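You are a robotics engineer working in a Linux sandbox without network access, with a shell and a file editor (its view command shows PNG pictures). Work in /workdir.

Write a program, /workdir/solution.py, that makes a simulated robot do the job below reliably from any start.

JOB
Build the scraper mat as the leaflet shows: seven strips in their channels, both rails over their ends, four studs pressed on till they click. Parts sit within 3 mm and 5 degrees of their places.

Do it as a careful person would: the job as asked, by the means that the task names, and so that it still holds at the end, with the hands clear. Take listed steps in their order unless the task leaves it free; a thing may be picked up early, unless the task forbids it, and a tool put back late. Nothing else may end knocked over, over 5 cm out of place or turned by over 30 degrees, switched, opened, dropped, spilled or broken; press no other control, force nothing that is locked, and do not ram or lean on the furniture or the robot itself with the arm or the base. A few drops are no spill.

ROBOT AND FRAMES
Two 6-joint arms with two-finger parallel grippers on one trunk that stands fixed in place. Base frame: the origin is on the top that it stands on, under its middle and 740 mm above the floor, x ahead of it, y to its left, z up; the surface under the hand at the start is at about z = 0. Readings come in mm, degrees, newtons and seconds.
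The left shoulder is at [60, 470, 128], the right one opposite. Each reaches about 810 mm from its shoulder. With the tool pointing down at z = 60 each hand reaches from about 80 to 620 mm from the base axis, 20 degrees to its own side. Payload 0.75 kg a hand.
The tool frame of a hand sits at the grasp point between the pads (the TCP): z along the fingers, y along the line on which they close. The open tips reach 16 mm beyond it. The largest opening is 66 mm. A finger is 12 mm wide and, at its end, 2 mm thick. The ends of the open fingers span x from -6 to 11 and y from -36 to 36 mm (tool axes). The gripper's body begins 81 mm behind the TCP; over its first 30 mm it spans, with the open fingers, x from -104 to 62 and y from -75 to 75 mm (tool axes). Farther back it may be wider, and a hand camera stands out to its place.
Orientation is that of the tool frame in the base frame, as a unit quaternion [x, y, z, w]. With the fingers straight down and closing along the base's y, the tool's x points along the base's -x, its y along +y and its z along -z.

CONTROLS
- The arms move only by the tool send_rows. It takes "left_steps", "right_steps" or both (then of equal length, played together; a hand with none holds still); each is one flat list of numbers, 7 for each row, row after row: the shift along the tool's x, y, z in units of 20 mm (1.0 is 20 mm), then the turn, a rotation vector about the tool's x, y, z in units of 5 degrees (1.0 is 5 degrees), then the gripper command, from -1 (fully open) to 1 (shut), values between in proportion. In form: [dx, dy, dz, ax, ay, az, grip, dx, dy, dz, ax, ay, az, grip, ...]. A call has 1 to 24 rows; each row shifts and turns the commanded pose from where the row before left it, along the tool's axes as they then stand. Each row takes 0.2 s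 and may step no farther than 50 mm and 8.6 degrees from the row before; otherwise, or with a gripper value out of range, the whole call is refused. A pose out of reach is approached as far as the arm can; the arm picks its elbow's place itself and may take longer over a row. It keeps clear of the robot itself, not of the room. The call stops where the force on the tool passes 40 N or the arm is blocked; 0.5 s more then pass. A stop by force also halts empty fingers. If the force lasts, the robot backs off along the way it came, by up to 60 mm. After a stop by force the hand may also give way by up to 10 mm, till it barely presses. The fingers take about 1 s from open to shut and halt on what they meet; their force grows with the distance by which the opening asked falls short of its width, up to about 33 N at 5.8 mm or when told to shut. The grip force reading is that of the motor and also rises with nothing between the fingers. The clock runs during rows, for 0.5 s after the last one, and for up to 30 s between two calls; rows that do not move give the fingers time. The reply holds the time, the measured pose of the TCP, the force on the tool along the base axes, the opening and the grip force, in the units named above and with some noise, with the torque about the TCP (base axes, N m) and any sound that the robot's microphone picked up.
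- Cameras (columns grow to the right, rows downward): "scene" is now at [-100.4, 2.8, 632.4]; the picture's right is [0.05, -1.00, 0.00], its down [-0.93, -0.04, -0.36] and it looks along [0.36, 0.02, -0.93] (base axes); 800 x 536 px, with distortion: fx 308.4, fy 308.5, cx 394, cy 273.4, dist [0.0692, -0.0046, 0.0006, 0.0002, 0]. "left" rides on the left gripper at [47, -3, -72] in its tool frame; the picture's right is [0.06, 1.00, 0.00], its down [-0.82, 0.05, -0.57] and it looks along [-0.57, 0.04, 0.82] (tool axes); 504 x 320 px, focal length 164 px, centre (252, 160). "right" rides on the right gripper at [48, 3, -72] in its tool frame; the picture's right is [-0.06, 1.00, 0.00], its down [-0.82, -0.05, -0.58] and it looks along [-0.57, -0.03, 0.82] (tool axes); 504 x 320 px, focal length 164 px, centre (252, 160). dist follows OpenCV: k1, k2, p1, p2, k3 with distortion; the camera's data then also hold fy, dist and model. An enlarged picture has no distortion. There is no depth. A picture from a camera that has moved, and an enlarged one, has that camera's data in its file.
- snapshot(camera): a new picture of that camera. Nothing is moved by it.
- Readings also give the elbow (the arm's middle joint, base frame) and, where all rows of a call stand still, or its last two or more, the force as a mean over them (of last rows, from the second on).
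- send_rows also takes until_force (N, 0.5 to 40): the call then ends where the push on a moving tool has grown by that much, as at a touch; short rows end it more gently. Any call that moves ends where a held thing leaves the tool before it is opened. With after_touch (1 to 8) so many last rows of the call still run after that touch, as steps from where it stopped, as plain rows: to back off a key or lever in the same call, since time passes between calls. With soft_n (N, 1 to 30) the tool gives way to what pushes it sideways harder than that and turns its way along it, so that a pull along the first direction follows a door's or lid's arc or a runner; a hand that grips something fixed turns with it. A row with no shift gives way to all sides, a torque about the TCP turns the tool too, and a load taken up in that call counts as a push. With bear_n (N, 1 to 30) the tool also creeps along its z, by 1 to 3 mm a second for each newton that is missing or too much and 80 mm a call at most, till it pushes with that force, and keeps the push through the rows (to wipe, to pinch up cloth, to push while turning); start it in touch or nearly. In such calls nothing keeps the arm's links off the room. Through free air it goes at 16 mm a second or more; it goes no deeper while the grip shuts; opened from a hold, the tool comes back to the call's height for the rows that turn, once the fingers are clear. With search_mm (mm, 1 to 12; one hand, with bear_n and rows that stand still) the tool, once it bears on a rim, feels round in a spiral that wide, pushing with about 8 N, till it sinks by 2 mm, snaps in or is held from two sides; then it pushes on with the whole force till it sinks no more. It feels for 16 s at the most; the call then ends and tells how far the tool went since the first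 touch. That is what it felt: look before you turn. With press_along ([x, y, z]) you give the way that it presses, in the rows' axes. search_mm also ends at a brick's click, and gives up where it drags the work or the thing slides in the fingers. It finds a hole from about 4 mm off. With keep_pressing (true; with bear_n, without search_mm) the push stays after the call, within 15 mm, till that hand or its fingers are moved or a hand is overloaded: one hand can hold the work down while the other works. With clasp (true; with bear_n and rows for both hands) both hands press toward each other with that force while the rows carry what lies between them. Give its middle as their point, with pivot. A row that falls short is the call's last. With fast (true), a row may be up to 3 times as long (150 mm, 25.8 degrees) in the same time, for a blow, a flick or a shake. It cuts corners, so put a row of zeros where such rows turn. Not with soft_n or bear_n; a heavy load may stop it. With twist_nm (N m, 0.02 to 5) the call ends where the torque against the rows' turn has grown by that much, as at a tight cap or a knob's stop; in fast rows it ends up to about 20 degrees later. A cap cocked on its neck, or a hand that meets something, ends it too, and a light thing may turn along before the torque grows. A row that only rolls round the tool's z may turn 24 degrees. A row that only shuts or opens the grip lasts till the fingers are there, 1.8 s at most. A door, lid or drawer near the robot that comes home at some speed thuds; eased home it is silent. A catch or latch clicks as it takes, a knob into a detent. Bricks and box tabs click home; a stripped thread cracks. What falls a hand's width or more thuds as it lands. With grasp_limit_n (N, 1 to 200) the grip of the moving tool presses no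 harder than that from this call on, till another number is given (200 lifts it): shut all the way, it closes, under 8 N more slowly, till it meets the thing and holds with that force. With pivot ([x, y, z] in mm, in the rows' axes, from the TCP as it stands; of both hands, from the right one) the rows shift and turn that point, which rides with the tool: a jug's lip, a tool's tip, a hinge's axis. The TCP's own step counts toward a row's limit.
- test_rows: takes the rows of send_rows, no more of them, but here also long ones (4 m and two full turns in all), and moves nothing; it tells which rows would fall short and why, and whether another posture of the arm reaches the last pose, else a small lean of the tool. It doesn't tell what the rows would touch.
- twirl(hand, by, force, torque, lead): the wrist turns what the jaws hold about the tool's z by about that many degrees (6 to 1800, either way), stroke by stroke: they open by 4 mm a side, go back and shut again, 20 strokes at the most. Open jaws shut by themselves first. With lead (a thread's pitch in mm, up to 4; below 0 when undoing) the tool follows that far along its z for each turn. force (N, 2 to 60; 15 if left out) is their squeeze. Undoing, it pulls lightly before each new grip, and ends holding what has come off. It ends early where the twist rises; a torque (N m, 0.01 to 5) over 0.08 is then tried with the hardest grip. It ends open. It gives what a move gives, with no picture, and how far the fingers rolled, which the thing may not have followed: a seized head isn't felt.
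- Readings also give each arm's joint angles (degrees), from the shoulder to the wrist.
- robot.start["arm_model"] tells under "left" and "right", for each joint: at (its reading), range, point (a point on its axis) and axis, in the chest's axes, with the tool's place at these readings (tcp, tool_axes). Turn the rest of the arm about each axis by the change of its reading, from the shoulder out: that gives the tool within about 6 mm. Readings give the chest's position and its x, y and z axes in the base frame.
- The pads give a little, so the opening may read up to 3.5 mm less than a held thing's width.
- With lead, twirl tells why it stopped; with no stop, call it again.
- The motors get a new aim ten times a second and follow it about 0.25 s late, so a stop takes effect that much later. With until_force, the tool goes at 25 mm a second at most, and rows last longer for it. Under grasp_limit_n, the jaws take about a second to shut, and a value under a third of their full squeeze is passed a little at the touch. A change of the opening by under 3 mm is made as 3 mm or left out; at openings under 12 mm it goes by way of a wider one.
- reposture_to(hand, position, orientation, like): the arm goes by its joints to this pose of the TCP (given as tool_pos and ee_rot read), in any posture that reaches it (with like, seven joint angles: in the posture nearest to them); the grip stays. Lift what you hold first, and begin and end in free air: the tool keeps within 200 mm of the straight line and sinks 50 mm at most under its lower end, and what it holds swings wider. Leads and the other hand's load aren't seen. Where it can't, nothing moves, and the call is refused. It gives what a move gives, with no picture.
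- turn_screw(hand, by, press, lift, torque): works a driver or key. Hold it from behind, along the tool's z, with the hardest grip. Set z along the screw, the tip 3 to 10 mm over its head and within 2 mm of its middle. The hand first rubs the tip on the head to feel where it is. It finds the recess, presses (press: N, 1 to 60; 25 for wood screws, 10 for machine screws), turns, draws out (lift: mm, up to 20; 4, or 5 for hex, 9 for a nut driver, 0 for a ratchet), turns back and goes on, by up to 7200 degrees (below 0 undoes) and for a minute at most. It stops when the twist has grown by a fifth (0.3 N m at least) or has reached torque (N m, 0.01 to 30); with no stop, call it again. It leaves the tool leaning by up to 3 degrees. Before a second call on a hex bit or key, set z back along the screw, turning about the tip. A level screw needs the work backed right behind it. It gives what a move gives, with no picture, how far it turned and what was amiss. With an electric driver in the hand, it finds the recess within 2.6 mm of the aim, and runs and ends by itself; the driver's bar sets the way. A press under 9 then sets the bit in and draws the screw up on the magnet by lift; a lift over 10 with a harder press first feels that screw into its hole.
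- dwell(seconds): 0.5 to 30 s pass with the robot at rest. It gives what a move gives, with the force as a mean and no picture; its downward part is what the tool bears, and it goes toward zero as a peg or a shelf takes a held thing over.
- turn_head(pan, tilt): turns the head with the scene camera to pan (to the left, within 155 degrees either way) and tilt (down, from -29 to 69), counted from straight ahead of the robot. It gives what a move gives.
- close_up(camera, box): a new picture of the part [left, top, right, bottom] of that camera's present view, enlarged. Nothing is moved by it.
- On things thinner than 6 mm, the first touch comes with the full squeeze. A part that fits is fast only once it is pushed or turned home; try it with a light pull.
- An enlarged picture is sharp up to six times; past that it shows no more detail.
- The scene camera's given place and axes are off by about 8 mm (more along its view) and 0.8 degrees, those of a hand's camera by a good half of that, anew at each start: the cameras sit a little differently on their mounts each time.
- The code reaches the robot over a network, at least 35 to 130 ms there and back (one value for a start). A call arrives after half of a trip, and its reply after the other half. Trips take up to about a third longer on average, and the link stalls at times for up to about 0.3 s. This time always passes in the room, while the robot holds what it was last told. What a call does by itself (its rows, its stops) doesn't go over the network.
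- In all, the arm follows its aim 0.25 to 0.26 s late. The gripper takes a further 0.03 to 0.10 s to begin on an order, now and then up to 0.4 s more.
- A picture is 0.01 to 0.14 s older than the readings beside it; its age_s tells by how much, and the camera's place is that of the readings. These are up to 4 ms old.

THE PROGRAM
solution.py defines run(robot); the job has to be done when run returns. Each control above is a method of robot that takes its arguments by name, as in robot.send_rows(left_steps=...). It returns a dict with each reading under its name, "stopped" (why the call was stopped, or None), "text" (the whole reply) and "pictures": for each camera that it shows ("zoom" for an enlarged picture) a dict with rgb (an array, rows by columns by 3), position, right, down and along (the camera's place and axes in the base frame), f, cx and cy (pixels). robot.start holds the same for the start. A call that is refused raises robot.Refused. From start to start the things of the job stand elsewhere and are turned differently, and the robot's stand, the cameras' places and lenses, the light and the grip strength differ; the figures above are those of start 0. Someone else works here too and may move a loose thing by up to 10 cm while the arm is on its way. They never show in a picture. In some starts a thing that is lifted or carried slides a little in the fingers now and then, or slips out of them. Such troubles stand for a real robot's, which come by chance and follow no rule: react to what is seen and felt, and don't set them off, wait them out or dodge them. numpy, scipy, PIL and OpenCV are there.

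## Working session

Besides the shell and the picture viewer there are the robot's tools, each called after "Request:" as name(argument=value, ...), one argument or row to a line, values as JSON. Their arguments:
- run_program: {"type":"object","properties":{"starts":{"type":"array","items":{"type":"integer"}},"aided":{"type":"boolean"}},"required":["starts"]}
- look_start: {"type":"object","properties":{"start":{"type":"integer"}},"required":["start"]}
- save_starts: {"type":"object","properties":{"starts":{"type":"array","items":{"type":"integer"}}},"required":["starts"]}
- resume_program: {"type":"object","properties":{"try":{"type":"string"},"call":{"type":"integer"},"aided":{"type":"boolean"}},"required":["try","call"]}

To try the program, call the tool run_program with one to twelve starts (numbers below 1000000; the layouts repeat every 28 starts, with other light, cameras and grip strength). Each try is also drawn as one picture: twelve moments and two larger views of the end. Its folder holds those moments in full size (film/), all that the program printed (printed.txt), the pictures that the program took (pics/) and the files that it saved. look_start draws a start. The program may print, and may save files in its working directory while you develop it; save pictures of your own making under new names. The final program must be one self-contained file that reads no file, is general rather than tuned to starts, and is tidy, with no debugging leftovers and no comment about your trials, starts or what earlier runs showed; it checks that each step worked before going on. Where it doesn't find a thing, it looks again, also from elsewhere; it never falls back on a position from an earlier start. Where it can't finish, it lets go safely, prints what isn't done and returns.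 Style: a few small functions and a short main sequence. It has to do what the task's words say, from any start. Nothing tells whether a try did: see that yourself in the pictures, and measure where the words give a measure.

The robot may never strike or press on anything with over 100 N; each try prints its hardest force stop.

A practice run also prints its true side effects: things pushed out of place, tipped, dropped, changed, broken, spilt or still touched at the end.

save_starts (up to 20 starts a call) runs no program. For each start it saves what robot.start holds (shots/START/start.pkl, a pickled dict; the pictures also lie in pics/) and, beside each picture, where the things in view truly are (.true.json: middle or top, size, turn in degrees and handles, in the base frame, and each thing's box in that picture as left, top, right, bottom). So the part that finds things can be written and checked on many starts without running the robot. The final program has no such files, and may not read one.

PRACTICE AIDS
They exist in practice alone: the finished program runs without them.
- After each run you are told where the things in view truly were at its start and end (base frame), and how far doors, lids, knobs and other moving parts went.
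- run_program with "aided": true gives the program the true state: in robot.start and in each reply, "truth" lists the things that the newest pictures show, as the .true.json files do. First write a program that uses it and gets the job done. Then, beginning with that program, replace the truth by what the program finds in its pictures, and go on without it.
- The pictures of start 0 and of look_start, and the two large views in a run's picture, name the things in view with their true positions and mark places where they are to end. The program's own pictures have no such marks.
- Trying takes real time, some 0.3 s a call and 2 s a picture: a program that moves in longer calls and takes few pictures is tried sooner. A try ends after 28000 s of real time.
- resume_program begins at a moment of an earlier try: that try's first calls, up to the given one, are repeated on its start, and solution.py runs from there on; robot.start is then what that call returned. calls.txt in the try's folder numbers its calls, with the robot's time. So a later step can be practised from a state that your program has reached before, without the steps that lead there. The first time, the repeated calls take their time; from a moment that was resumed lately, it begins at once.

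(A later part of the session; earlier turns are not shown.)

```bash
cd /workdir; for d in runs/032_start*; do echo $d $(grep -c 'heard: snap' $d/log.txt); done; cat src/a_geom.py
```

```text
runs/032_start459 4
runs/032_start476 4
runs/032_start478 4
runs/032_start480 4
runs/032_start481 4
runs/032_start482 4
runs/032_start484 4
runs/032_start485 4
runs/032_start486 4
runs/032_start488 4
runs/032_start489 4
runs/032_start491 4
"""Builds the scraper mat: seven strips, two rails, four press studs.

Lengths are in mm and angles in degrees; poses are 4 x 4 matrices. The arms' own readings are
only rough, so every grasp and every fit is guided by outlines of the parts seen in the pictures.
The file goes from the tools (poses, shapes, pictures, arms, planning) to the job; run is at its end.
"""
from contextlib import suppress
from dataclasses import dataclass
from functools import cache
from itertools import product

import cv2
import numpy as np
from scipy import ndimage
from scipy.spatial.transform import Rotation

inv, norm = np.linalg.inv, np.linalg.norm


# ---------------------------------------------------------------- poses

def pose(x=0.0, y=0.0, z=0.0, rx=0.0, ry=0.0, rz=0.0):
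    """The pose with this place and rotation vector."""
    T = np.eye(4)
    T[:3, :3] = Rotation.from_rotvec([rx, ry, rz], degrees=True).as_matrix()
    T[:3, 3] = x, y, z
    return T


def six(T):
    """Place and rotation vector of a pose."""
    return np.r_[T[:3, 3], Rotation.from_matrix(T[:3, :3]).as_rotvec(degrees=True)]


def frame(axes, place):
    T = pose(*place)
    T[:3, :3] = Rotation.from_matrix(np.transpose(axes)).as_matrix()
    return T


def apply(T, points):
    """The points moved by a pose, or by each in a stack of poses."""
    return np.asarray(points) @ T[..., :3, :3].swapaxes(-1, -2) + (T[:3, 3] if T.ndim == 2 else T[:, None, :3, 3])


def heading(T):
    return np.degrees(np.arctan2(T[1, 0], T[0, 0]))


def level(T, z=0.0):
    """The pose laid flat at this height."""
    return pose(T[0, 3], T[1, 3], z, rz=heading(T))


UP = np.array([0.0, 0.0, 1.0])
DOWN = np.diag([-1.0, 1.0, -1.0, 1.0])


# ---------------------------------------------------------------- shapes

# Brightness, redness and blueness from the logarithms of red, green and blue.
TINTS = np.array([[1 / 3, 1 / 3, 1 / 3], [1, -1, 0], [-0.5, -0.5, 1]])
# How the inside of an outline differs from the outside in these.
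DARK, LIGHT, METAL, SHINY, YELLOW, RED, GREEN, SLATE, BLACK = range(9)
LOOKS = np.array([[-1, 0, 0], [2.3, 0, 0], [0, 0, 3], [1.5, 0, 3], [0, 0, -0.5], [0, 0.4, 0], [0, -0.8, 0],
                  [-0.6, 0, 3], [-0.2, 0, 0]]) @ TINTS


def line(a, b, front, back, look, step=4.0):
    """Points of an edge that shows where the face on its left is turned to the eye, and the other away.

    Each row holds the point, the edge's direction, the two faces' normals and the look.
    """
    way = np.subtract(b, a) / norm(np.subtract(b, a))
    count = max(1, int((norm(np.subtract(b, a)) - 3) / step))
    points = np.add(a, b) / 2 + step * (np.arange(count)[:, None] - (count - 1) / 2) * way
    return np.c_[points, np.tile([*way, *front, *back, look], (count, 1))]


def sides(corners):
    """The sides of a polygon, each with how densely it is sampled."""
    return [(a, b, 2 if norm(b - a) < 40 else 4) for a, b in zip(corners, np.roll(corners, -1, 0))]


def face(corners, z, look, up=UP):
    """The outline of a level face, or of a mark on one."""
    return np.vstack([line((*a, z), (*b, z), up, -up, look, step) for a, b, step in sides(corners[::int(up[2])])])


def prism(corners, foot, top, look, ends=None):
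    """The edges of a prism, from whichever side it is seen. Its short sides may look different."""
    rows, normals = [], [np.cross((*(b - a), 0), UP) / norm(b - a) for a, b, _ in sides(corners)]
    for i, (a, b, step) in enumerate(sides(corners)):
        rim = ends if ends is not None and step == 2 else look
        for p, q, one, other, *rest in (((*a, top), (*b, top), UP, normals[i], rim, step),
                                        ((*a, foot), (*b, foot), normals[i], -UP, rim, step),
                                        ((*a, top), (*a, foot), normals[i], normals[i - 1], look, 2)):
            rows += [line(p, q, one, other, *rest), line(q, p, other, one, *rest)]
    return np.vstack(rows)


def oblong(x, y):
    return np.array([(x, y), (-x, y), (-x, -y), (x, -y)])


def circle(radius, count):
    angles = np.arange(count) * 2 * np.pi / count
    return radius * np.c_[np.cos(angles), np.sin(angles)]


def block(x, y, z0, z1, at=(0, 0)):
    """A solid as the half-spaces n . p <= d that bound it."""
    return np.c_[np.vstack([np.eye(3), -np.eye(3)]), [x + at[0], y + at[1], z1, x - at[0], y - at[1], -z0]]


def drum(radius, top, at=(0, 0)):
    return np.vstack([np.c_[circle(1, 12), np.zeros(12), radius + circle(1, 12) @ at], [0, 0, 1, top], [0, 0, -1, 0]])


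def finger_solids(gap):
    """The fingers in the hand's frame, which lies midway between their tips."""
    return [solid for s in (1, -1) for solid in (
        np.array([[0, -s, -0.07, 1.5 - gap / 2], [0, s, 0.45, gap / 2 + 3], [1, 0, 0.2, 6.3], [-1, 0, 0.37, 6.1],
                  [0, 0, 1, 1.2], [0, 0, -1, 100]]), block(15.5, 17.5, -100, -48, (0, s * (gap / 2 + 25))))]


def finger_edges(gap):
    lines = [((10.2, 13, -26.7), (5.4, 2.6, -2.7), 14), ((3, 0.2, 0), (-4, 0.2, 0), 6),
             ((-6.1, 0.3, -3.7), (-18.7, 3.8, -38.7), 14)]
    rows = np.vstack([np.c_[np.linspace(a, b, n), np.tile(np.subtract(b, a), (n, 1)), np.full(n, BLACK)]
                      for a, b, n in lines]) + [0, gap / 2, 0, 0, 0, 0, 0]
    return np.vstack([rows, rows * [1, -1, 1, -1, 1, -1, 1]])


CHANNEL_FLOOR, BED_TOP, RAIL_TOP, PIN_TOP = 5.0, 12.0, 20.0, 27.0
PITCH, PIN_X, PIN_Y = 36.0, 108.0, 138.0
STRIPS = ("green", "red", "brush", "grey")
SIZES = {"rail": (300, 32, 8), "stud": (20, 20, 12), **{kind: (230, 22, 22) for kind in STRIPS}}
PINS = [(x, y) for y in (PIN_Y, -PIN_Y) for x in (PIN_X, -PIN_X)]
SOLIDS = {"bed": [block(125, 150, 0, 10.5)] + [block(3, 3, 0, PIN_TOP, pin) for pin in PINS],
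          "robot": [drum(52, 30), drum(26, 160)] + [drum(radius, top, (60, y)) for y in (470, -470)
                                                    for radius, top in ((102, 22), (68, 80), (45, 160))],
          "rail": [block(150, 16, 0, 8)],
          "stud": [drum(9.3, 11.5)],
          "leaflet": [np.vstack([block(190, 210, 0, 270), [-0.91, 0, 0.42, 0]])],
          **{kind: [block(115, 12, 0, 6), block(88.7, 10.9, 6, 21.2)] for kind in STRIPS}}


@cache
def outline(kind):
    """The edges by which a thing is known; its long axis is x, its underside z = 0."""
    if kind == "bed":
        rims = [face(oblong(115.8, 12.6)[::-1] + (0, PITCH * k), BED_TOP, LIGHT)[::2] for k in range(-3, 4)]
        return np.vstack([prism(oblong(125, 149.8), 2.2, BED_TOP, DARK), *rims])
    if kind == "leaflet":
        corners = [(46, 210, 100), (0, 210, 0), (0, -210, 0), (46, -210, 100)]
        return np.vstack([line(a, b, (-1, 0, 0.46), (1, 0, -0.46), METAL, 8) for a, b in zip(corners, corners[1:])])
    if kind == "rail":
        holes = [face(circle(3.8, 12) + (x, 0), 8, DARK) for x in (PIN_Y, -PIN_Y)]
        return np.vstack([prism(oblong(150.2, 16.1), 0, 8, METAL), *holes])
    if kind == "stud":
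        return np.vstack([prism(circle(9.65, 32), 0.8, 10.9, YELLOW), face(circle(3.4, 12), 0, DARK, -UP)])
    width, foot, top = (10.7, 6.4, 20.8) if kind == "brush" else (11.1, 7.3, 21.1)
    pile = prism(oblong(88.7, width), foot, top, {"red": RED, "green": GREEN}.get(kind, SLATE), DARK)
    plate = prism(oblong(115.2, 12), 0, 6, METAL)
    by_pile = (abs(plate[:, 0]) < 92) & (plate[:, 2] == 6)
    plate[by_pile, 12] = SHINY
    return np.vstack([pile, plate[~by_pile | (plate[:, 8] < 1)]])


@dataclass(eq=False)
class Thing:
    kind: str
    pose: np.ndarray
    askew_in: object = None     # the picture that shows it, if it doesn't lie squarely on the table

    def solids(self):
        return [(self.pose, planes) for planes in SOLIDS[self.kind]]

    def points(self):
        return apply(self.pose, outline(self.kind)[::3, :3])

    def edges(self, eye):
        """Points, directions and looks of the outline as it shows from that eye."""
        rows = outline(self.kind)
        rays = apply(inv(self.pose), eye) - rows[:, :3]
        matt = ~np.isin(rows[:, 12], (METAL, SHINY))        # upright metal only mirrors the table
        front, back = (((rays * normals).sum(1) > 0) & (matt | (normals @ self.pose[2, :3] > 0.4))
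                       for normals in (rows[:, 6:9], rows[:, 9:12]))
        rows = rows[front & ~back]
        return np.c_[apply(self.pose, rows[:, :3]), rows[:, 3:6] @ self.pose[:3, :3].T, rows[:, 12]]

    def quarters(self):
        """By how many quarter turns it has toppled."""
        x, y, z = self.pose[2, :3]
        tipped = np.arctan2(np.hypot(x, y), z) if self.kind == "stud" else -np.arctan2(y, z) * (self.kind in STRIPS)
        return round(tipped * 2 / np.pi)

    def stance(self):
        """A frame in its middle, with z through the side that lies uppermost."""
        middle, turn = pose(z=SIZES.get(self.kind, (0, 0, 0))[2] / 2), 90 * self.quarters()
        if self.kind == "stud":
            return middle @ pose(rz=np.degrees(np.arctan2(*self.pose[2, 1::-1])) * (turn == 90)) @ pose(ry=turn)
        return middle @ pose(rx=turn)

    def middle(self):
        return (self.pose @ self.stance())[:3, 3]


def hidden(eye, points, solids):
    """Which points lie behind one of the solids."""
    covered = np.zeros(len(points), bool)
    for T, planes in solids:
        start = apply(inv(T), eye)
        rays = apply(inv(T), points) - start
        rate = rays @ planes[:, :3].T + 1e-9
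        cross = (planes[:, 3] - 0.5 - planes[:, :3] @ start) / rate
        enter = np.where(rate < 0, cross, 0).max(1)
        leave = np.where(rate > 0, cross, 1).min(1)
        covered |= enter < np.minimum(leave, 1 - 0.5 / norm(rays, axis=1))
    return covered


def besides(thing, things):
    return [other for other in things if other is not thing]


def clearance(points, things):
    """About how far each point is from the nearest of the things; negative inside one."""
    return np.min([(apply(inv(T), points) @ planes[:, :3].T - planes[:, 3]).max(-1)
                   for thing in things for T, planes in thing.solids()], 0)


# ---------------------------------------------------------------- pictures

class View:
    """One undistorted picture, with the pose of its camera."""

    def __init__(self, picture, camera_pose=None, solids=()):
        self.rgb = picture["rgb"].astype(np.float32)
        self.f, self.centre = picture["f"], np.array([picture["cx"] - 0.5, picture["cy"] - 0.5])
        self.given = frame([picture[k] for k in ("right", "down", "along")], picture["position"])
        self.pose = self.given if camera_pose is None else camera_pose
        self.solids = list(solids)      # what is in the way: the fingers

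    def project(self, points):
        c = apply(inv(self.pose), points)
        return self.centre + self.f * c[..., :2] / np.maximum(c[..., 2:], 1e-3)

    def shows(self, points, margin=4):
        uv = self.project(points)
        return ((uv > margin) & (uv < np.array(self.rgb.shape[1::-1]) - 1 - margin)).all(-1)

    def sample(self, uv):
        uv = uv.astype(np.float32)
        return 8 + cv2.remap(self.rgb, uv[..., 0], uv[..., 1], cv2.INTER_LINEAR, borderMode=cv2.BORDER_REPLICATE)

    def edges(self, things, others=()):
        """The edges of the things that nothing hides in this picture."""
        eye = self.pose[:3, 3]
        rows = np.vstack([thing.edges(eye) for thing in things])
        rows = rows[self.shows(rows[:, :3])]
        things = {*things, *others}
        strips = [thing for thing in things if thing.kind in STRIPS]
        if strips:      # the rim of a filled channel no longer shows
            rows = rows[(rows[:, 6] != LIGHT) | (clearance(rows[:, :3], strips) > 3)]
        over_bed = hidden(eye, 3 * rows[:, :3] - 2 * eye, [s for t in things if t.kind == "bed" for s in t.solids()])
        rows[over_bed & (rows[:, 6] == METAL), 6] = SHINY
        rows = rows[~over_bed | (rows[:, 6] != SLATE)]      # dark sides hardly show against the bed
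        return rows[~hidden(eye, rows[:, :3], self.solids + [s for thing in things for s in thing.solids()])]


def probe(view, edges, pivot, reach):
    """Searches across each edge. Gives how far a move about the pivot shifts it in the picture,
    and for each shift (half pixels from -reach to reach) the nearest step in the picture."""
    points = edges[:, :3]
    uv = view.project(points)
    along = view.project(points + 0.01 * edges[:, 3:6]) - uv
    along /= norm(along, axis=1, keepdims=True)
    outward = along[:, ::-1] * [-1, 1]
    rates = np.stack([((view.project(apply(pivot @ pose(*step) @ inv(pivot), points)) - uv) * outward).sum(1)
                      for step in 0.01 * np.eye(6)], 1) / 0.01
    shifts = np.arange(-reach, reach + 0.1, 0.5)
    profile = sum(view.sample((uv + t * along)[:, None] + shifts[:, None] * outward[:, None])
                  for t in (-2.4, -1.2, 0, 1.2, 2.4))
    slope = (-2 * ndimage.gaussian_filter1d(profile, 1.6, 1, order=1, mode="nearest")
             / ndimage.gaussian_filter1d(profile, 7, 1, mode="nearest") * LOOKS[edges[:, 6:].astype(int)]).sum(2)
    before, after = np.roll(slope, 1, 1), np.roll(slope, -1, 1)
    peak = (slope > 0.035) & (slope > before) & (slope >= after)
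    peak &= slope > 0.45 * ndimage.maximum_filter1d(slope, 17)
    peak[:, [0, -1]] = False
    place = shifts + 0.25 * (after - before) / np.maximum(2 * slope - before - after, 1e-6)
    row, column = ndimage.distance_transform_edt(~peak, sampling=[1e3, 1], return_indices=True)[1]
    return rates, np.where(row == np.arange(len(uv))[:, None], place[row, column], 1e3)


def align(sightings, pivot, spread, tries=1):
    """Moves edges till they match their pictures.

    sightings are pairs of a view and its edges; spread is how far they may be off, along and
    about the pivot's axes. Gives the move, the shares of the edges across the pivot's x and y
    that match, and how sure the move is.
    """
    sightings = [(view, edges) for view, edges in sightings if len(edges)]
    stiffness = np.diag(1 / np.square(spread))
    if not sightings:
        return np.eye(4), np.zeros(2), stiffness
    total = np.zeros(6)
    for reach, widths, count in ((40, (10, 7, 5, 4, 3, 2, 2), tries), (8, (2.5, 2, 1.5), 1), (5, (1.5, 1.2, 1.2), 1)):
        move = pivot @ pose(*total) @ inv(pivot)
        found = [probe(view, np.c_[apply(move, e[:, :3]), e[:, 3:6] @ move[:3, :3].T, e[:, 6]],
                       pivot @ pose(*total), reach) for view, e in sightings]
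        rates, nearest = (np.vstack(parts) for parts in zip(*found))
        steps = np.random.default_rng(0).normal(size=(count, 6)) * spread
        steps[0] = 0
        for width in widths:
            shift = steps @ rates.T
            column = np.clip(np.round(2 * (shift + reach)), 0, 4 * reach).astype(int)
            miss = nearest[np.arange(len(rates)), column] - shift
            weight = 1 / (1 + (miss / width) ** 2) ** 2
            firm = (weight[:, None] * rates.T) @ rates / (4 * width ** 2) + stiffness
            pull = (weight * miss) @ rates / (4 * width ** 2) - (total + steps) @ stiffness
            steps += np.linalg.solve(firm, pull[..., None])[..., 0]
        best = np.argmax(np.sqrt(weight).sum(1) - 2 * np.square((total + steps) / spread).sum(1))
        total = six(pose(*total) @ pose(*steps[best]))
    matching, telling = abs(miss[0]) < 1.2 + 0.4 * norm(rates[:, :3], axis=1), abs(rates[:, :2]) + 1e-4
    return pivot @ pose(*total) @ inv(pivot), matching @ telling / telling.sum(0), firm[0]
```

```bash
cd /workdir; cat src/b_find.py
```

```text
# ---------------------------------------------------------------- finding things

# Brightness, redness and blueness against the table's, how much they vary, and the patch that has them.
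COLOURS = {"bed": ((-1.2, -0.05, 0.17), (0.45, 0.15, 0.1), (250, 300, 10)),
           "leaflet": ((0.3, -0.02, 0.09), (0.45, 0.15, 0.05), (40, 420, 0)),
           "green": ((-0.9, -0.43, 0.02), (0.6, 0.18, 0.2), (180, 22, 16)),
           "red": ((-1.0, 0.8, -0.38), (0.6, 0.3, 0.25), (180, 22, 16)),
           "brush": ((-1.4, -0.03, 0.13), (0.45, 0.15, 0.1), (180, 22, 16)),
           "grey": ((-0.6, -0.03, 0.14), (0.25, 0.15, 0.06), (180, 22, 16)),
           "rail": ((0.15, -0.02, 0.11), (0.4, 0.15, 0.045), (300, 28, 7)),
           "stud": ((-0.5, 0.18, -1.2), (0.6, 0.25, 0.45), (20, 20, 8))}
SURE, FAIR, POOR = 0.82, 0.68, 0.58     # how much of a thing's outline a sighting bears out
CELL = 4.0
TABLE = np.stack(np.meshgrid(np.arange(-140, 760, CELL), np.arange(-860, 860, CELL), [0.0],
                             indexing="ij"), -1)[:, :, 0]


def tints(view, points):
    return np.log(view.sample(view.project(points))) @ TINTS.T


def table_tint(view):
    """The table's colour in this picture: the commonest among the lighter and warmer ones."""
    middle = TABLE[50:180:2, 70:-70:2]
    seen = tints(view, middle)[view.shows(middle)]
    seen = seen[seen[:, 0] > np.percentile(seen[:, 0], 30)]
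    return np.median(seen[seen[:, 2] < np.percentile(seen[:, 2], 70)], 0)


def likeness(view, kind, points):
    colour, spread, _ = COLOURS[kind]
    return np.exp(-0.5 * np.square((tints(view, points) - table_tint(view) - colour) / spread).sum(-1))


def patch_scores(kind, turn, alike, metal):
    """How well a thing of this kind, turned so, fits the colours round each cell of the table."""
    length, width, _ = COLOURS[kind][2]
    span = int(np.hypot(length, width) / 2 / CELL) + 8
    grid = np.stack(np.mgrid[-span:span + 1, -span:span + 1, 0:1], -1)[:, :, 0] * CELL
    x, y, _ = np.moveaxis(apply(pose(rz=-turn), grid), -1, 0)
    out = np.maximum(abs(x - (kind == "leaflet") * length / 2) - length / 2, abs(y) - width / 2)
    inside, around = out < 0, (out > 8) & (out < 20) & ((x < length) | (kind != "leaflet"))
    scores = cv2.filter2D(alike, -1, inside / inside.sum() - around / around.sum(), borderType=cv2.BORDER_CONSTANT)
    if kind in STRIPS:
        tabs = (abs(abs(x) - 105) < 9) & (abs(y) < 10)
        scores *= 0.5 + np.minimum(0.5, cv2.filter2D(metal, -1, tabs / tabs.sum()))
    return scores


def candidates(view, kind, known, before=None):
    """Poses, the best first, where a patch of this kind's colour and size shows.

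    With an earlier picture, what has changed since counts too: it may have fallen there, any way up.
    """
    points = TABLE + [0, 0, COLOURS[kind][2][2]]
    free = view.shows(points) & (np.hypot(points[..., 0] - 60, abs(points[..., 1]) - 380) < 720)
    solids = view.solids + [solid for thing in known for solid in thing.solids()]
    free[free] = ~hidden(view.pose[:3, 3], points[free], solids)
    alike, metal = likeness(view, kind, points), likeness(view, "rail", TABLE + [0, 0, 6])
    if before:
        change = tints(view, points) - table_tint(view) - tints(before, points) + table_tint(before)
        changed = np.clip(norm(change * (1, 2, 3), axis=-1) / 0.25 - 0.5, 0, 1) * before.shows(points)
        alike, free = np.maximum(alike, metal * (kind in STRIPS)), 0.4 * free + 0.6 * changed
    turns = {"stud": [0], "bed": range(-45, 45, 3), "leaflet": range(-30, 30, 2)}.get(kind, range(-90, 90, 3))
    scores = [patch_scores(kind, turn, alike * free, metal) for turn in turns]
    best, which = np.max(scores, 0), np.argmax(scores, 0)
    peaks = np.argwhere((best == ndimage.maximum_filter(best, 9)) & (best > (0.1 if before else 0.3)))
    return [pose(*TABLE[i, j], rz=turns[which[i, j]]) for i, j in sorted(peaks, key=lambda p: -best[tuple(p)])[:8]]


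def refit(thing, views, others, spread, tries=40):
    """Moves the thing to where the pictures show it. Gives the shares of its ends and sides that they bear out."""
    sightings = [(view, view.edges([thing], others)) for view in views]
    move, match, _ = align(sightings, thing.pose @ thing.stance(), np.array(spread), tries)
    thing.pose = move @ thing.pose
    return match


def sliding(thing, mm):
    """How far off a thing may be that stays flat on its support."""
    return [mm, mm, 0.01, 0.01, 0.01, mm * (4 if thing.kind == "stud" else 0.3)]


def tumbling(thing, mm):
    """How far off a thing may be that lies anyhow."""
    return [mm, mm, 2, 10, 10, 4 * mm] if thing.kind == "stud" else [mm, mm, 7, 2 * mm + 2, 3, 0.4 * mm]


def lies_there(thing, view, others, within):
    """Whether the picture shows the thing where it is thought to be."""
    seen = Thing(thing.kind, thing.pose)
    ends, sides = refit(seen, [view], besides(thing, others), [2, 2, 0.01, 0.01, 0.01, 0.7])
    shown = ends > (0.6 if thing.kind == "stud" else 0.75) and sides > (0.2 if ends > 0.97 else 0.4)
    return shown and norm(seen.points() - thing.points(), axis=1).max() < within


def landings(view, kind, place, known):
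    """The ways in which a thing may have come to rest that shows at this place."""
    if kind == "stud":
        turns = [pose(), pose(ry=180)] + [pose(rz=a) @ pose(ry=b) for a in range(0, 360, 45) for b in (90, 40, 140)]
    else:
        rolls = {"leaflet": [0], "rail": [0, 35, -35]}.get(kind, range(0, 360, 45))
        turns = [pose(ry=b) @ pose(rx=a) for a in rolls for b in ((0,) if a % 90 else (0, 8, -8))]
    middle = apply(place, (0, 0, COLOURS[kind][2][2]))
    ray = (view.pose[:3, 3] - middle) / (view.pose[2, 3] - middle[2])
    for turn in turns:
        thing = Thing(kind, pose(*middle, rz=heading(place)) @ turn)
        thing.pose = thing.pose @ pose(*-thing.stance()[:3, 3])
        lifts = (np.arange(0, 60, 2) - thing.points()[:, 2].min())[:, None] * ray
        if (thing.pose @ thing.stance())[2, 2] > 0.999:
            yield Thing(kind, pose(*lifts[0]) @ thing.pose)
        room = clearance(thing.points() + lifts[:, None], known).min(1)
        if room.min() < 6 and kind != "leaflet":        # it may lie on something
            for lift in lifts[(room > -2) & np.r_[True, room[:-1] <= -2]]:
                yield Thing(kind, pose(*lift) @ thing.pose, view)


def home_in(thing, view, known):
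    """Refits a thing that is only roughly placed. Where its sides match and its ends don't, tries it farther along."""
    spread, start, long = tumbling if thing.askew_in else sliding, thing.pose, thing.kind != "stud"
    for shift in (0, 35, -35):
        thing.pose = start @ pose(shift)
        refit(thing, [view], known, np.multiply(spread(thing, 5), [3 if long else 1, 1, 1, 1, 1, 1]), 100)
        match = refit(thing, [view], known, spread(thing, 1.5), 10)
        if match[0] > 0.3 or match[1] < 0.6 or not long:
            break
    return match


def recognise(view, kind, place, known):
    """The thing at this place, lying in the way that explains the picture best, and how well it does."""
    options = [(0, 0, None)]
    for thing in landings(view, kind, place, known):
        match = home_in(thing, view, known)
        sunk = min(clearance(thing.points(), known).min(), thing.points()[:, 2].min())
        edges = view.edges([thing], known)
        an_end_shows = (abs(edges[:, 3:6] @ thing.pose[:3, 0]) < 0.7).sum() > 2
        possible = stands_free(view, thing, known) and sunk > (-9 if thing.askew_in else -3)
        if possible and an_end_shows and match.min() > 0.3:
            odd = bool(thing.askew_in) + bool(thing.quarters())
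            options.append(((match.mean() - 0.45 - 0.04 * odd) * len(edges) ** 0.5, match.mean(), thing))
    return max(options, key=lambda option: option[0])


def stands_free(view, thing, known):
    """Whether it is neither inside a known thing nor just another sighting of one."""
    ray = thing.middle() - view.pose[:3, 3]
    ways = [thing.middle() - other.middle() for other in known if other.kind == thing.kind]
    seen_twice = any(norm(way) < 18 or norm(np.cross(way, ray)) < 10 * norm(ray) for way in ways)
    return clearance(thing.middle(), known) > 2 and not seen_twice


def has_its_colour(view, thing):
    """Whether a rail is bright all along, and an upright strip's pile more like its kind's than like any other's."""
    if thing.kind == "rail":
        spine = apply(thing.pose, [[(x, 0, 8) for x in range(-130, 131, 4)]])
        return ((tints(view, spine) - table_tint(view))[..., 0] > -0.5).mean() > 0.8
    if thing.kind not in STRIPS or thing.quarters():
        return True
    pile = apply(thing.pose, [list(product(range(-80, 81, 4), (-5, 0, 5), [21]))])
    return max(STRIPS, key=lambda kind: likeness(view, kind, pile).mean()) == thing.kind


def search(view, places, closer, kind, count, known, enough):
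    """Up to so many more things of this kind at these places in the view; closer gives a good picture of a thing."""
    found, doubtful = [], []
    for place in places:
        if len(found) < count and all(clearance(place[:3, 3], [thing]) > 2 for thing in found):
            score, match, thing = recognise(closer(Thing(kind, place)), kind, place, known + found)
            if score > 1.5 and match > enough and has_its_colour(view, thing):
                found += [thing] * bool(match > SURE)
                doubtful.append((score, thing))
    for _, thing in sorted(doubtful, key=lambda option: -option[0]):
        if len(found) < count and stands_free(view, thing, known + found):
            found.append(thing)
    return found


class Head:
    """The scene camera. Its errors are measured on the bed, whose shape is known."""

    def __init__(self, robot):
        self.robot, self.error = robot, np.eye(4)

    def turn(self, pan, tilt):
        self.robot.turn_head(pan=pan, tilt=tilt)
        self.lens = self.robot.snapshot(camera="scene")["pictures"]["scene"]

    def view(self, points=None):
        """A new picture: the whole view, or enlarged round these points."""
        lens = self.lens
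        size = np.array(lens["rgb"].shape[1::-1])
        middle, half = size / 2, size / 2
        if points is not None:
            seen = apply(inv(View(lens).given @ self.error), points)
            matrix = np.array([[lens["f"], 0, lens["cx"]], [0, lens["f"], lens["cy"]], [0, 0, 1]])
            uv = cv2.projectPoints(seen, np.zeros(3), np.zeros(3), matrix, lens.get("dist"))[0][:, 0]
            half = half * np.clip(((np.ptp(uv, axis=0) + 30) / size).max(), 1 / 6, 1)
            middle = np.clip((uv.min(0) + uv.max(0)) / 2, half, size - half)
        box = [int(v) for v in np.r_[middle - half, middle + half]]
        view = View(self.robot.close_up(camera="scene", box=box)["pictures"]["zoom"])
        view.pose = view.given @ self.error
        return view

    def close_up(self, thing):
        return self.view(thing.points())

    def find_bed(self):
        for place in candidates(self.view(), "bed", []):
            bed = Thing("bed", place)
            view = self.close_up(bed)
            for mm, tries in ((8, 200), (5, 40), (5, 40)):
                match = refit(bed, [view], [], [mm, mm, 2.5 * mm, 0.7, 0.7, 0.2 * mm], tries)
                view.pose = level(bed.pose) @ inv(bed.pose) @ view.pose
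                bed.pose = level(bed.pose)
            if match.min() > 0.7:
                self.error = inv(view.given) @ view.pose
                return bed
```

```bash
cd /workdir; cat src/c_arm.py
```

```text
# ---------------------------------------------------------------- arms

JOINTS = [0, 1, 3, 4, 5, 6]
TIPS = pose(4, 0, 16)                                   # the hand's frame in the tool's
FULL_SPAN = 598                                         # from shoulder to wrist, with some bend left
BENT = np.array([0.0, -20, 98, 0, 103, 0])              # the posture that the joints are solved from
RAISED = pose(z=50)                                     # how high above its place a part is carried
SAG = np.array([0, 1.3, 0.3, 0, 0, 0])                  # how far each joint hangs below its command
PLAY = np.array([0.14, 1.03, 0.33, 0.1, 0.14, 0.1])     # how far friction holds each joint back
GIVE = np.array([0, 0.0124, 0.0145, 0.03, 0.03, 0])     # how soft the joints are
BODY = np.array([(x, side * y, z) for side in (1, -1) for x, y, z in (
    *((x, y, z) for x, y in ((-108, 35), (58, 35), (-35, 75), (35, 75)) for z in (-97, -127)),
    (15, 58, -48), (-15, 58, -48), (20, 30, -40), (-20, 30, -40), (55, 10, -80))])
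UNKNOWN = np.diag(np.square([2, 2, 2, 3, 3, 3, 2, 2, 2, 0.4, 0.4, 0.4, 10, 10, 2, 0.25, 0.25, 0.8] + [0] * 6))
BLUR = np.diag(np.square([0.2, 0.2, 0.2, 0.06, 0.06, 0.06]))      # what a picture can't resolve
SLIDE = np.diag(np.square([1.5, 0.1, 0.6, 0.2, 1.5, 0.1]))        # how a part may shift in the fingers


class Trouble(Exception):
    """A step has not worked."""


def carried(T):
    """Takes a small move along a frame's axes to the same move along its parent's."""
    R = T[:3, :3]
    return np.block([[R, np.cross(T[:3, 3], R.T).T * np.pi / 180], [np.zeros((3, 3)), R]])


class Arm:
    """One arm. Its poses are those of the hand as the hand's camera finds it, not as it reads."""

    def __init__(self, robot, side):
        self.robot, self.side, self.readings = robot, side, robot.start
        model, chest = robot.start["arm_model"][side], np.array(robot.start["chest position"])
        self.zero, self.range, points, axes = (np.array(model[k])[JOINTS] for k in ("at", "range", "point", "axis"))
        self.points, self.axes = points + chest, axes / norm(axes, axis=1, keepdims=True)
        self.rest = frame(model["tool_axes"], model["tcp"] + chest)
        self.shoulder = self.points[1]
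        self.home = pose(300, self.shoulder[1], 280) @ DOWN
        self.mount = inv(self.tool(self.joints) @ TIPS) @ View(robot.start["pictures"][side]).given
        self.error = np.zeros(18)       # of the joints' zeros, of the hand on the wrist, of the arm's stand
        self.doubt = UNKNOWN.copy()     # of these, and of the held part's pose in the fingers
        self.sag, self.slack = SAG, np.zeros(6)
        self.plan, self.aim = BENT, None
        self.opening, self.clicked = 66.0, False
        self.held = self.grip = self.source = None      # the part, its pose in the hand, and where it lay

    @property
    def joints(self):
        return np.array(self.readings[self.side + "_joint angles"])[JOINTS]

    @property
    def gap(self):
        return self.readings[self.side + "_finger_gap"]

    def tool(self, q, rates=False):
        """The tool's pose at these joint readings, and if asked how each joint moves it."""
        T, screws = np.eye(4), []
        for axis, point, angle in zip(self.axes, self.points, np.radians(q - self.zero)):
            screws.append([T[:3, :3] @ axis, apply(T, point)])
            step = np.eye(4)
            step[:3, :3] = cv2.Rodrigues(axis * angle)[0]
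            step[:3, 3] = point - step[:3, :3] @ point
            T = T @ step
        T = T @ self.rest
        axes, points = np.transpose(screws, (1, 0, 2))
        return (T, carried(inv(T)) @ np.c_[np.cross(points, axes) * np.pi / 180, axes].T) if rates else T

    def hand(self, q=None):
        q = self.joints if q is None else q
        return pose(*self.error[12:]) @ self.tool(q + self.error[:6]) @ TIPS @ pose(*self.error[6:12])

    def aims(self, hand):
        """For a pose of the hand, or a stack of them: the model's tool pose, and the way from shoulder to wrist."""
        tool = inv(pose(*self.error[12:])) @ hand @ inv(TIPS @ pose(*self.error[6:12]))
        return tool, (tool @ (0, 0, -200, 1))[..., :3] - self.shoulder

    def solve(self, hand, q):
        """The joint readings, near q, that put the hand at this pose, or as near as a bent elbow allows."""
        wanted, span = self.aims(hand)
        wanted, q = pose(*span * min(0, FULL_SPAN / norm(span) - 1)) @ wanted, q + self.error[:6]
        for _ in range(60):
            T, rates = self.tool(q, True)
            step = np.linalg.solve(rates.T @ rates + 1e-4 * np.eye(6), rates.T @ six(inv(T) @ wanted))
            q = q + step * min(1, 12 / abs(step).max())
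            if abs(step).max() < 0.01:
                break
        q[5] = (q[5] + 180) % 360 - 180
        return q - self.error[:6]

    def strain(self, hand):
        """How awkward this pose is for the joints; infinite where they can't take it."""
        q = self.solve(hand, BENT)
        spare = min(*(q - self.range[:, 0]), *(self.range[:, 1] - q), q[4] - 15)
        return (q[5] / 100) ** 2 if spare > 8 else np.inf

    def command(self, q):
        """The pose to command for these joint readings: each joint is led by its sag and its play."""
        lead = self.slack * PLAY - self.sag
        lead[1] += (0.23 * self.slack[1] - 0.47) * (norm(self.tool(q)[:2, 3] - self.shoulder[:2]) - 450) / 150
        return self.tool(q + lead)

    def call(self, control, **arguments):
        """Has the robot move; where it stops, the plan is taken back to where the arm is."""
        try:
            self.readings = control(**arguments)
        except self.robot.Refused as refusal:
            raise Trouble(f"refused: {refusal}") from None
        self.clicked |= any(sound in self.readings["text"].partition("heard")[2] for sound in ("snap", "click"))
        if self.held:
            self.held.pose = self.hand() @ self.grip
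        if self.readings["stopped"]:
            self.plan, self.aim, self.sag, self.slack = self.joints, self.tool(self.joints), SAG, np.zeros(6)
            raise Trouble(self.readings["stopped"])

    def anchor(self, hand):
        """Goes there by the joints, which also sets the commanded pose afresh."""
        plan = self.solve(hand, self.plan)
        aim = self.command(plan)
        self.call(self.robot.reposture_to, hand=self.side, position=aim[:3, 3].tolist(),
                  orientation=Rotation.from_matrix(aim[:3, :3]).as_quat().tolist())
        self.plan, self.aim = plan, aim
        self.settle()

    def send(self, path):
        """Takes the arm through these joint readings: a row for each, or more where one would be too long."""
        rows = []
        for q in path:
            self.slack, self.plan = np.clip(self.slack + (q - self.plan) / 0.04, -1, 1), q
            start, way = self.aim, six(inv(self.aim) @ self.command(q))
            for share in np.linspace(0, 1, int(max(norm(way[:3]) / 48, norm(way[3:]) / 8.4)) + 2)[1:]:
                aim = start @ pose(*share * way)
                rows.append([*(six(inv(self.aim) @ aim) / [20, 20, 20, 5, 5, 5]).tolist(), 1 - self.opening / 33])
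                self.aim = aim
        for i in range(0, len(rows), 24):
            self.call(self.robot.send_rows, **{self.side + "_steps": sum(rows[i:i + 24], [])})

    def bulk(self):
        """Points of the hand and of the part in it."""
        part = apply(self.grip, outline(self.held.kind)[::7, :3]) if self.held else np.zeros((1, 3))
        return np.vstack([BODY, part])

    def path(self, poses, step):
        """The joint readings along straight lines through these poses; where the hand tilts on the way, it rises."""
        path, bulk = [self.plan], self.bulk()
        for hand in poses:
            first, last = path[-1], self.solve(hand, path[-1])
            start = self.hand(first)
            way, lowest = six(inv(start) @ hand), [apply(T, bulk)[:, 2].min() for T in (start, hand)]
            count = int(max(norm(way[:3]) / step, norm(way[3:]) / min(5, step / 2), abs(last - first).max() / 5) + 1)
            for share in np.arange(1, count + 1) / count:
                share += 0.3 * (share * share * (3 - 2 * share) - share)
                q = first + share * (last - first)
                between = self.hand(q)
                between[:3, 3] = start[:3, 3] + share * (hand[:3, 3] - start[:3, 3])
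                between[2, 3] += max(0, np.interp(share, (0, 1), lowest) - apply(between, bulk)[:, 2].min())
                path.append(self.solve(between, q))
        return path[1:]

    def move(self, *poses, step=22):
        way = six(inv(self.hand(self.plan)) @ poses[-1])
        self.doubt += UNKNOWN * min(0.01, norm(way * [1, 1, 1, 2, 2, 2]) / 30000)
        self.send(self.path(poses, step))

    def travel(self, goal, things):
        """Goes to a pose above the work by the route that keeps best clear of the tall things."""
        bulk, tall = self.bulk(), [thing for thing in things if thing.kind in ("robot", "leaflet")]
        start, routes = self.hand(self.plan), [[goal]]
        for x, y in ((280, 0.5), (340, 0.7)):
            hubs = [frame(T[:3, :3].T, (x, y * self.shoulder[1], min(start[2, 3], goal[2, 3]))) for T in (start, goal)]
            routes += [[hubs[0], goal], [hubs[1], goal], [*hubs, goal]]

        def risk(route):
            rooms = [clearance(apply(self.hand(q), bulk), tall).min() for q in self.path(route, 22)]
            return len(rooms) + np.square(np.maximum(0, 35 - np.array(rooms))).sum() / 10

        self.move(*min(routes, key=risk))
        self.settle()

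    def push(self, base, newtons):
        """Presses straight down: each joint is led from its place by as much as that force bends it."""
        T, rates = self.tool(base, True)
        goal = base - newtons * GIVE * (T[2, :3] @ rates[:3])
        count = int(abs(goal - self.plan).max() / (0.15 if newtons else 0.6)) + 1
        self.send(np.linspace(self.plan, goal, count + 1)[1:])

    def withdraw(self):
        """Rises from wherever a mishap or a hard push has left the arm, and starts its commands afresh."""
        hand, self.sag = self.hand(), SAG
        self.move(pose(z=max(10, 85 - hand[2, 3])) @ hand, step=10)
        self.anchor(self.hand())

    def parked(self):
        return norm(self.hand()[:3, 3] - self.home[:3, 3]) < 60

    def settle(self):
        """In free air: takes the place where the arm has come to rest as that of its command."""
        self.sag = np.clip(self.sag + self.joints - self.plan, SAG - 3, SAG + 3)
        self.plan = self.joints

    def reach(self, hand, within=1.0, step=22):
        """Goes to a pose in free air and corrects till it is there."""
        for _ in range(5):
            self.move(hand, step=step)
            if self.readings[self.side + "_force"][2] > 16 and self.hand()[2, 3] > hand[2, 3] + 3:
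                raise Trouble("something is in the way")
            self.settle()
            miss = norm(six(inv(hand) @ self.hand()) * [1, 1, 1, 1, 1.5, 1.5])
            if miss < within:
                break
        if miss > 10:
            raise Trouble("the arm doesn't get there")

    def fingers(self, opening):
        self.opening = opening
        self.send([self.plan])

    def take(self, thing, hold, width):
        """Shuts the fingers, which centres the thing and sets it straight between them, and lifts it."""
        opening, holding = self.opening, False
        with suppress(Trouble):
            self.fingers(0)
            holding = -4 < self.gap - width < 3
        if not holding:
            self.fingers(opening)
            raise Trouble("the grasp has missed")
        self.grip = pose(*six(inv(self.hand()) @ thing.pose @ hold) * [1, 0, 1, 0, 1, 0]) @ inv(hold)
        self.held, self.source = thing, self.hand() @ self.grip
        self.doubt[18:], self.doubt[:, 18:] = 0, 0
        self.doubt[18:, 18:] = 0.3 ** 2 * np.eye(6)
        self.rise()

    def rise(self):
        """Goes up. Open fingers first back out, the flatter the more one of them lies under the other."""
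        hand = self.hand()
        clear = pose(*-20 * abs(hand[2, 1]) * hand[:2, 2]) @ hand @ pose(z=-20) if self.opening else pose(z=20) @ hand
        self.move(clear, pose(z=30) @ clear, step=10)
        self.settle()

    def let_go(self):
        self.held, self.plan, self.slack = None, self.joints, np.zeros(6)
        self.fingers(self.gap + 10)
        self.settle()
        self.rise()

    def view(self, enlarged=False):
        box = [126, 90, 378, 250] if enlarged else [0, 0, 504, 320]
        return self.attach(View(self.robot.close_up(camera=self.side, box=box)["pictures"]["zoom"]))

    def attach(self, view):
        """Puts the hand's picture, and the part in the hand, where the hand is now known to be."""
        hand = self.hand()
        view.pose, view.solids = hand @ self.mount, [(hand, solid) for solid in finger_solids(self.gap)]
        if self.held:
            self.held.pose = hand @ self.grip
        return view

    def solids(self):
        return [(self.hand(), solid) for solid in finger_solids(self.gap) + [block(83, 75, -200, -85, (-25, 0))]]

    def find_fingers(self):
        """Measures how the camera sits on the hand, from pictures of the fingers at several openings."""
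        for turn in (0, 40, -40):
            self.anchor(self.home @ pose(rz=turn))
            mount, sightings = self.mount, []
            for opening in (66, 38, 14):
                self.fingers(opening)
                view, edges = self.view(True), finger_edges(self.gap)
                view.pose = mount
                sightings.append((view, edges[view.shows(edges[:, :3])]))
            for _ in range(2):
                move, match, _ = align(sightings, np.eye(4), np.array([5, 5, 5, 0.4, 0.4, 0.4]), 300)
                mount = inv(move) @ mount
                for view, _ in sightings:
                    view.pose = mount
            if match.min() > 0.6:
                self.mount = mount
                return
        raise Trouble(f"the {self.side} camera doesn't show the fingers")

    def rates(self):
        """How the errors move the hand along its own axes."""
        joints = carried(inv(TIPS)) @ self.tool(self.joints + self.error[:6], True)[1]
        return np.hstack([joints, np.eye(6), carried(inv(self.hand())), np.zeros((6, 6))])

    def learn(self, view, edges, pivot, rates, tries):
        """One step of a Kalman filter on the errors; rates tell how they move the edges about the pivot."""
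        doubt = rates @ self.doubt @ rates.T + BLUR
        spread = 1.5 * np.sqrt(np.diag(doubt)) + [1, 1, 1, 0.3, 0.3, 0.3]
        move, match, firm = align([(view, edges)], pivot, spread, tries)
        shift = six(inv(pivot) @ move @ pivot)
        if match.mean() < 0.5 or abs(shift / spread).max() > 4:
            return np.zeros(2)
        told = firm - np.diag(1 / spread ** 2)
        gain = self.doubt @ rates.T @ inv(told @ doubt + np.eye(6))
        change = gain @ firm @ shift
        self.error, self.doubt = self.error + change[:18], self.doubt - gain @ told @ rates @ self.doubt
        if self.held:
            self.grip = self.grip @ pose(*change[18:])
        return match

    def look(self, marks, others):
        """Finds the hand's true pose from the things in its picture. Gives the picture."""
        view = self.view()
        self.doubt[6:12, 6:12] += BLUR
        for tries in (200 if self.error.any() else 2000, 1):        # the first look searches widely
            edges = view.edges(marks, others)
            if len(edges) > 10 and not self.learn(view, edges, self.hand(), -self.rates(), tries).any():
                self.doubt += 0.05 * UNKNOWN
                raise Trouble("the hand's camera doesn't show what it should")
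            self.attach(view)
        return view

    def watch_part(self, view, above, others):
        """Finds how the part now sits in the fingers, in the hand's picture and in one from above."""
        for slide, enough in ((SLIDE, 0.6), (16 * SLIDE, 0.48)):
            self.doubt[18:, 18:] += carried(inv(self.grip)) @ slide @ carried(inv(self.grip)).T
            matches = []
            for picture in (view, above):
                above.solids = self.solids()
                rates = np.eye(6, 24, 18) + (picture is above) * carried(inv(self.grip)) @ self.rates()
                matches.append(self.learn(picture, picture.edges([self.held], others), self.held.pose, rates, 100))
                self.attach(view)
            if np.max(matches, 0).min() > enough:
                return
        raise Trouble("the part doesn't show in the fingers")
```

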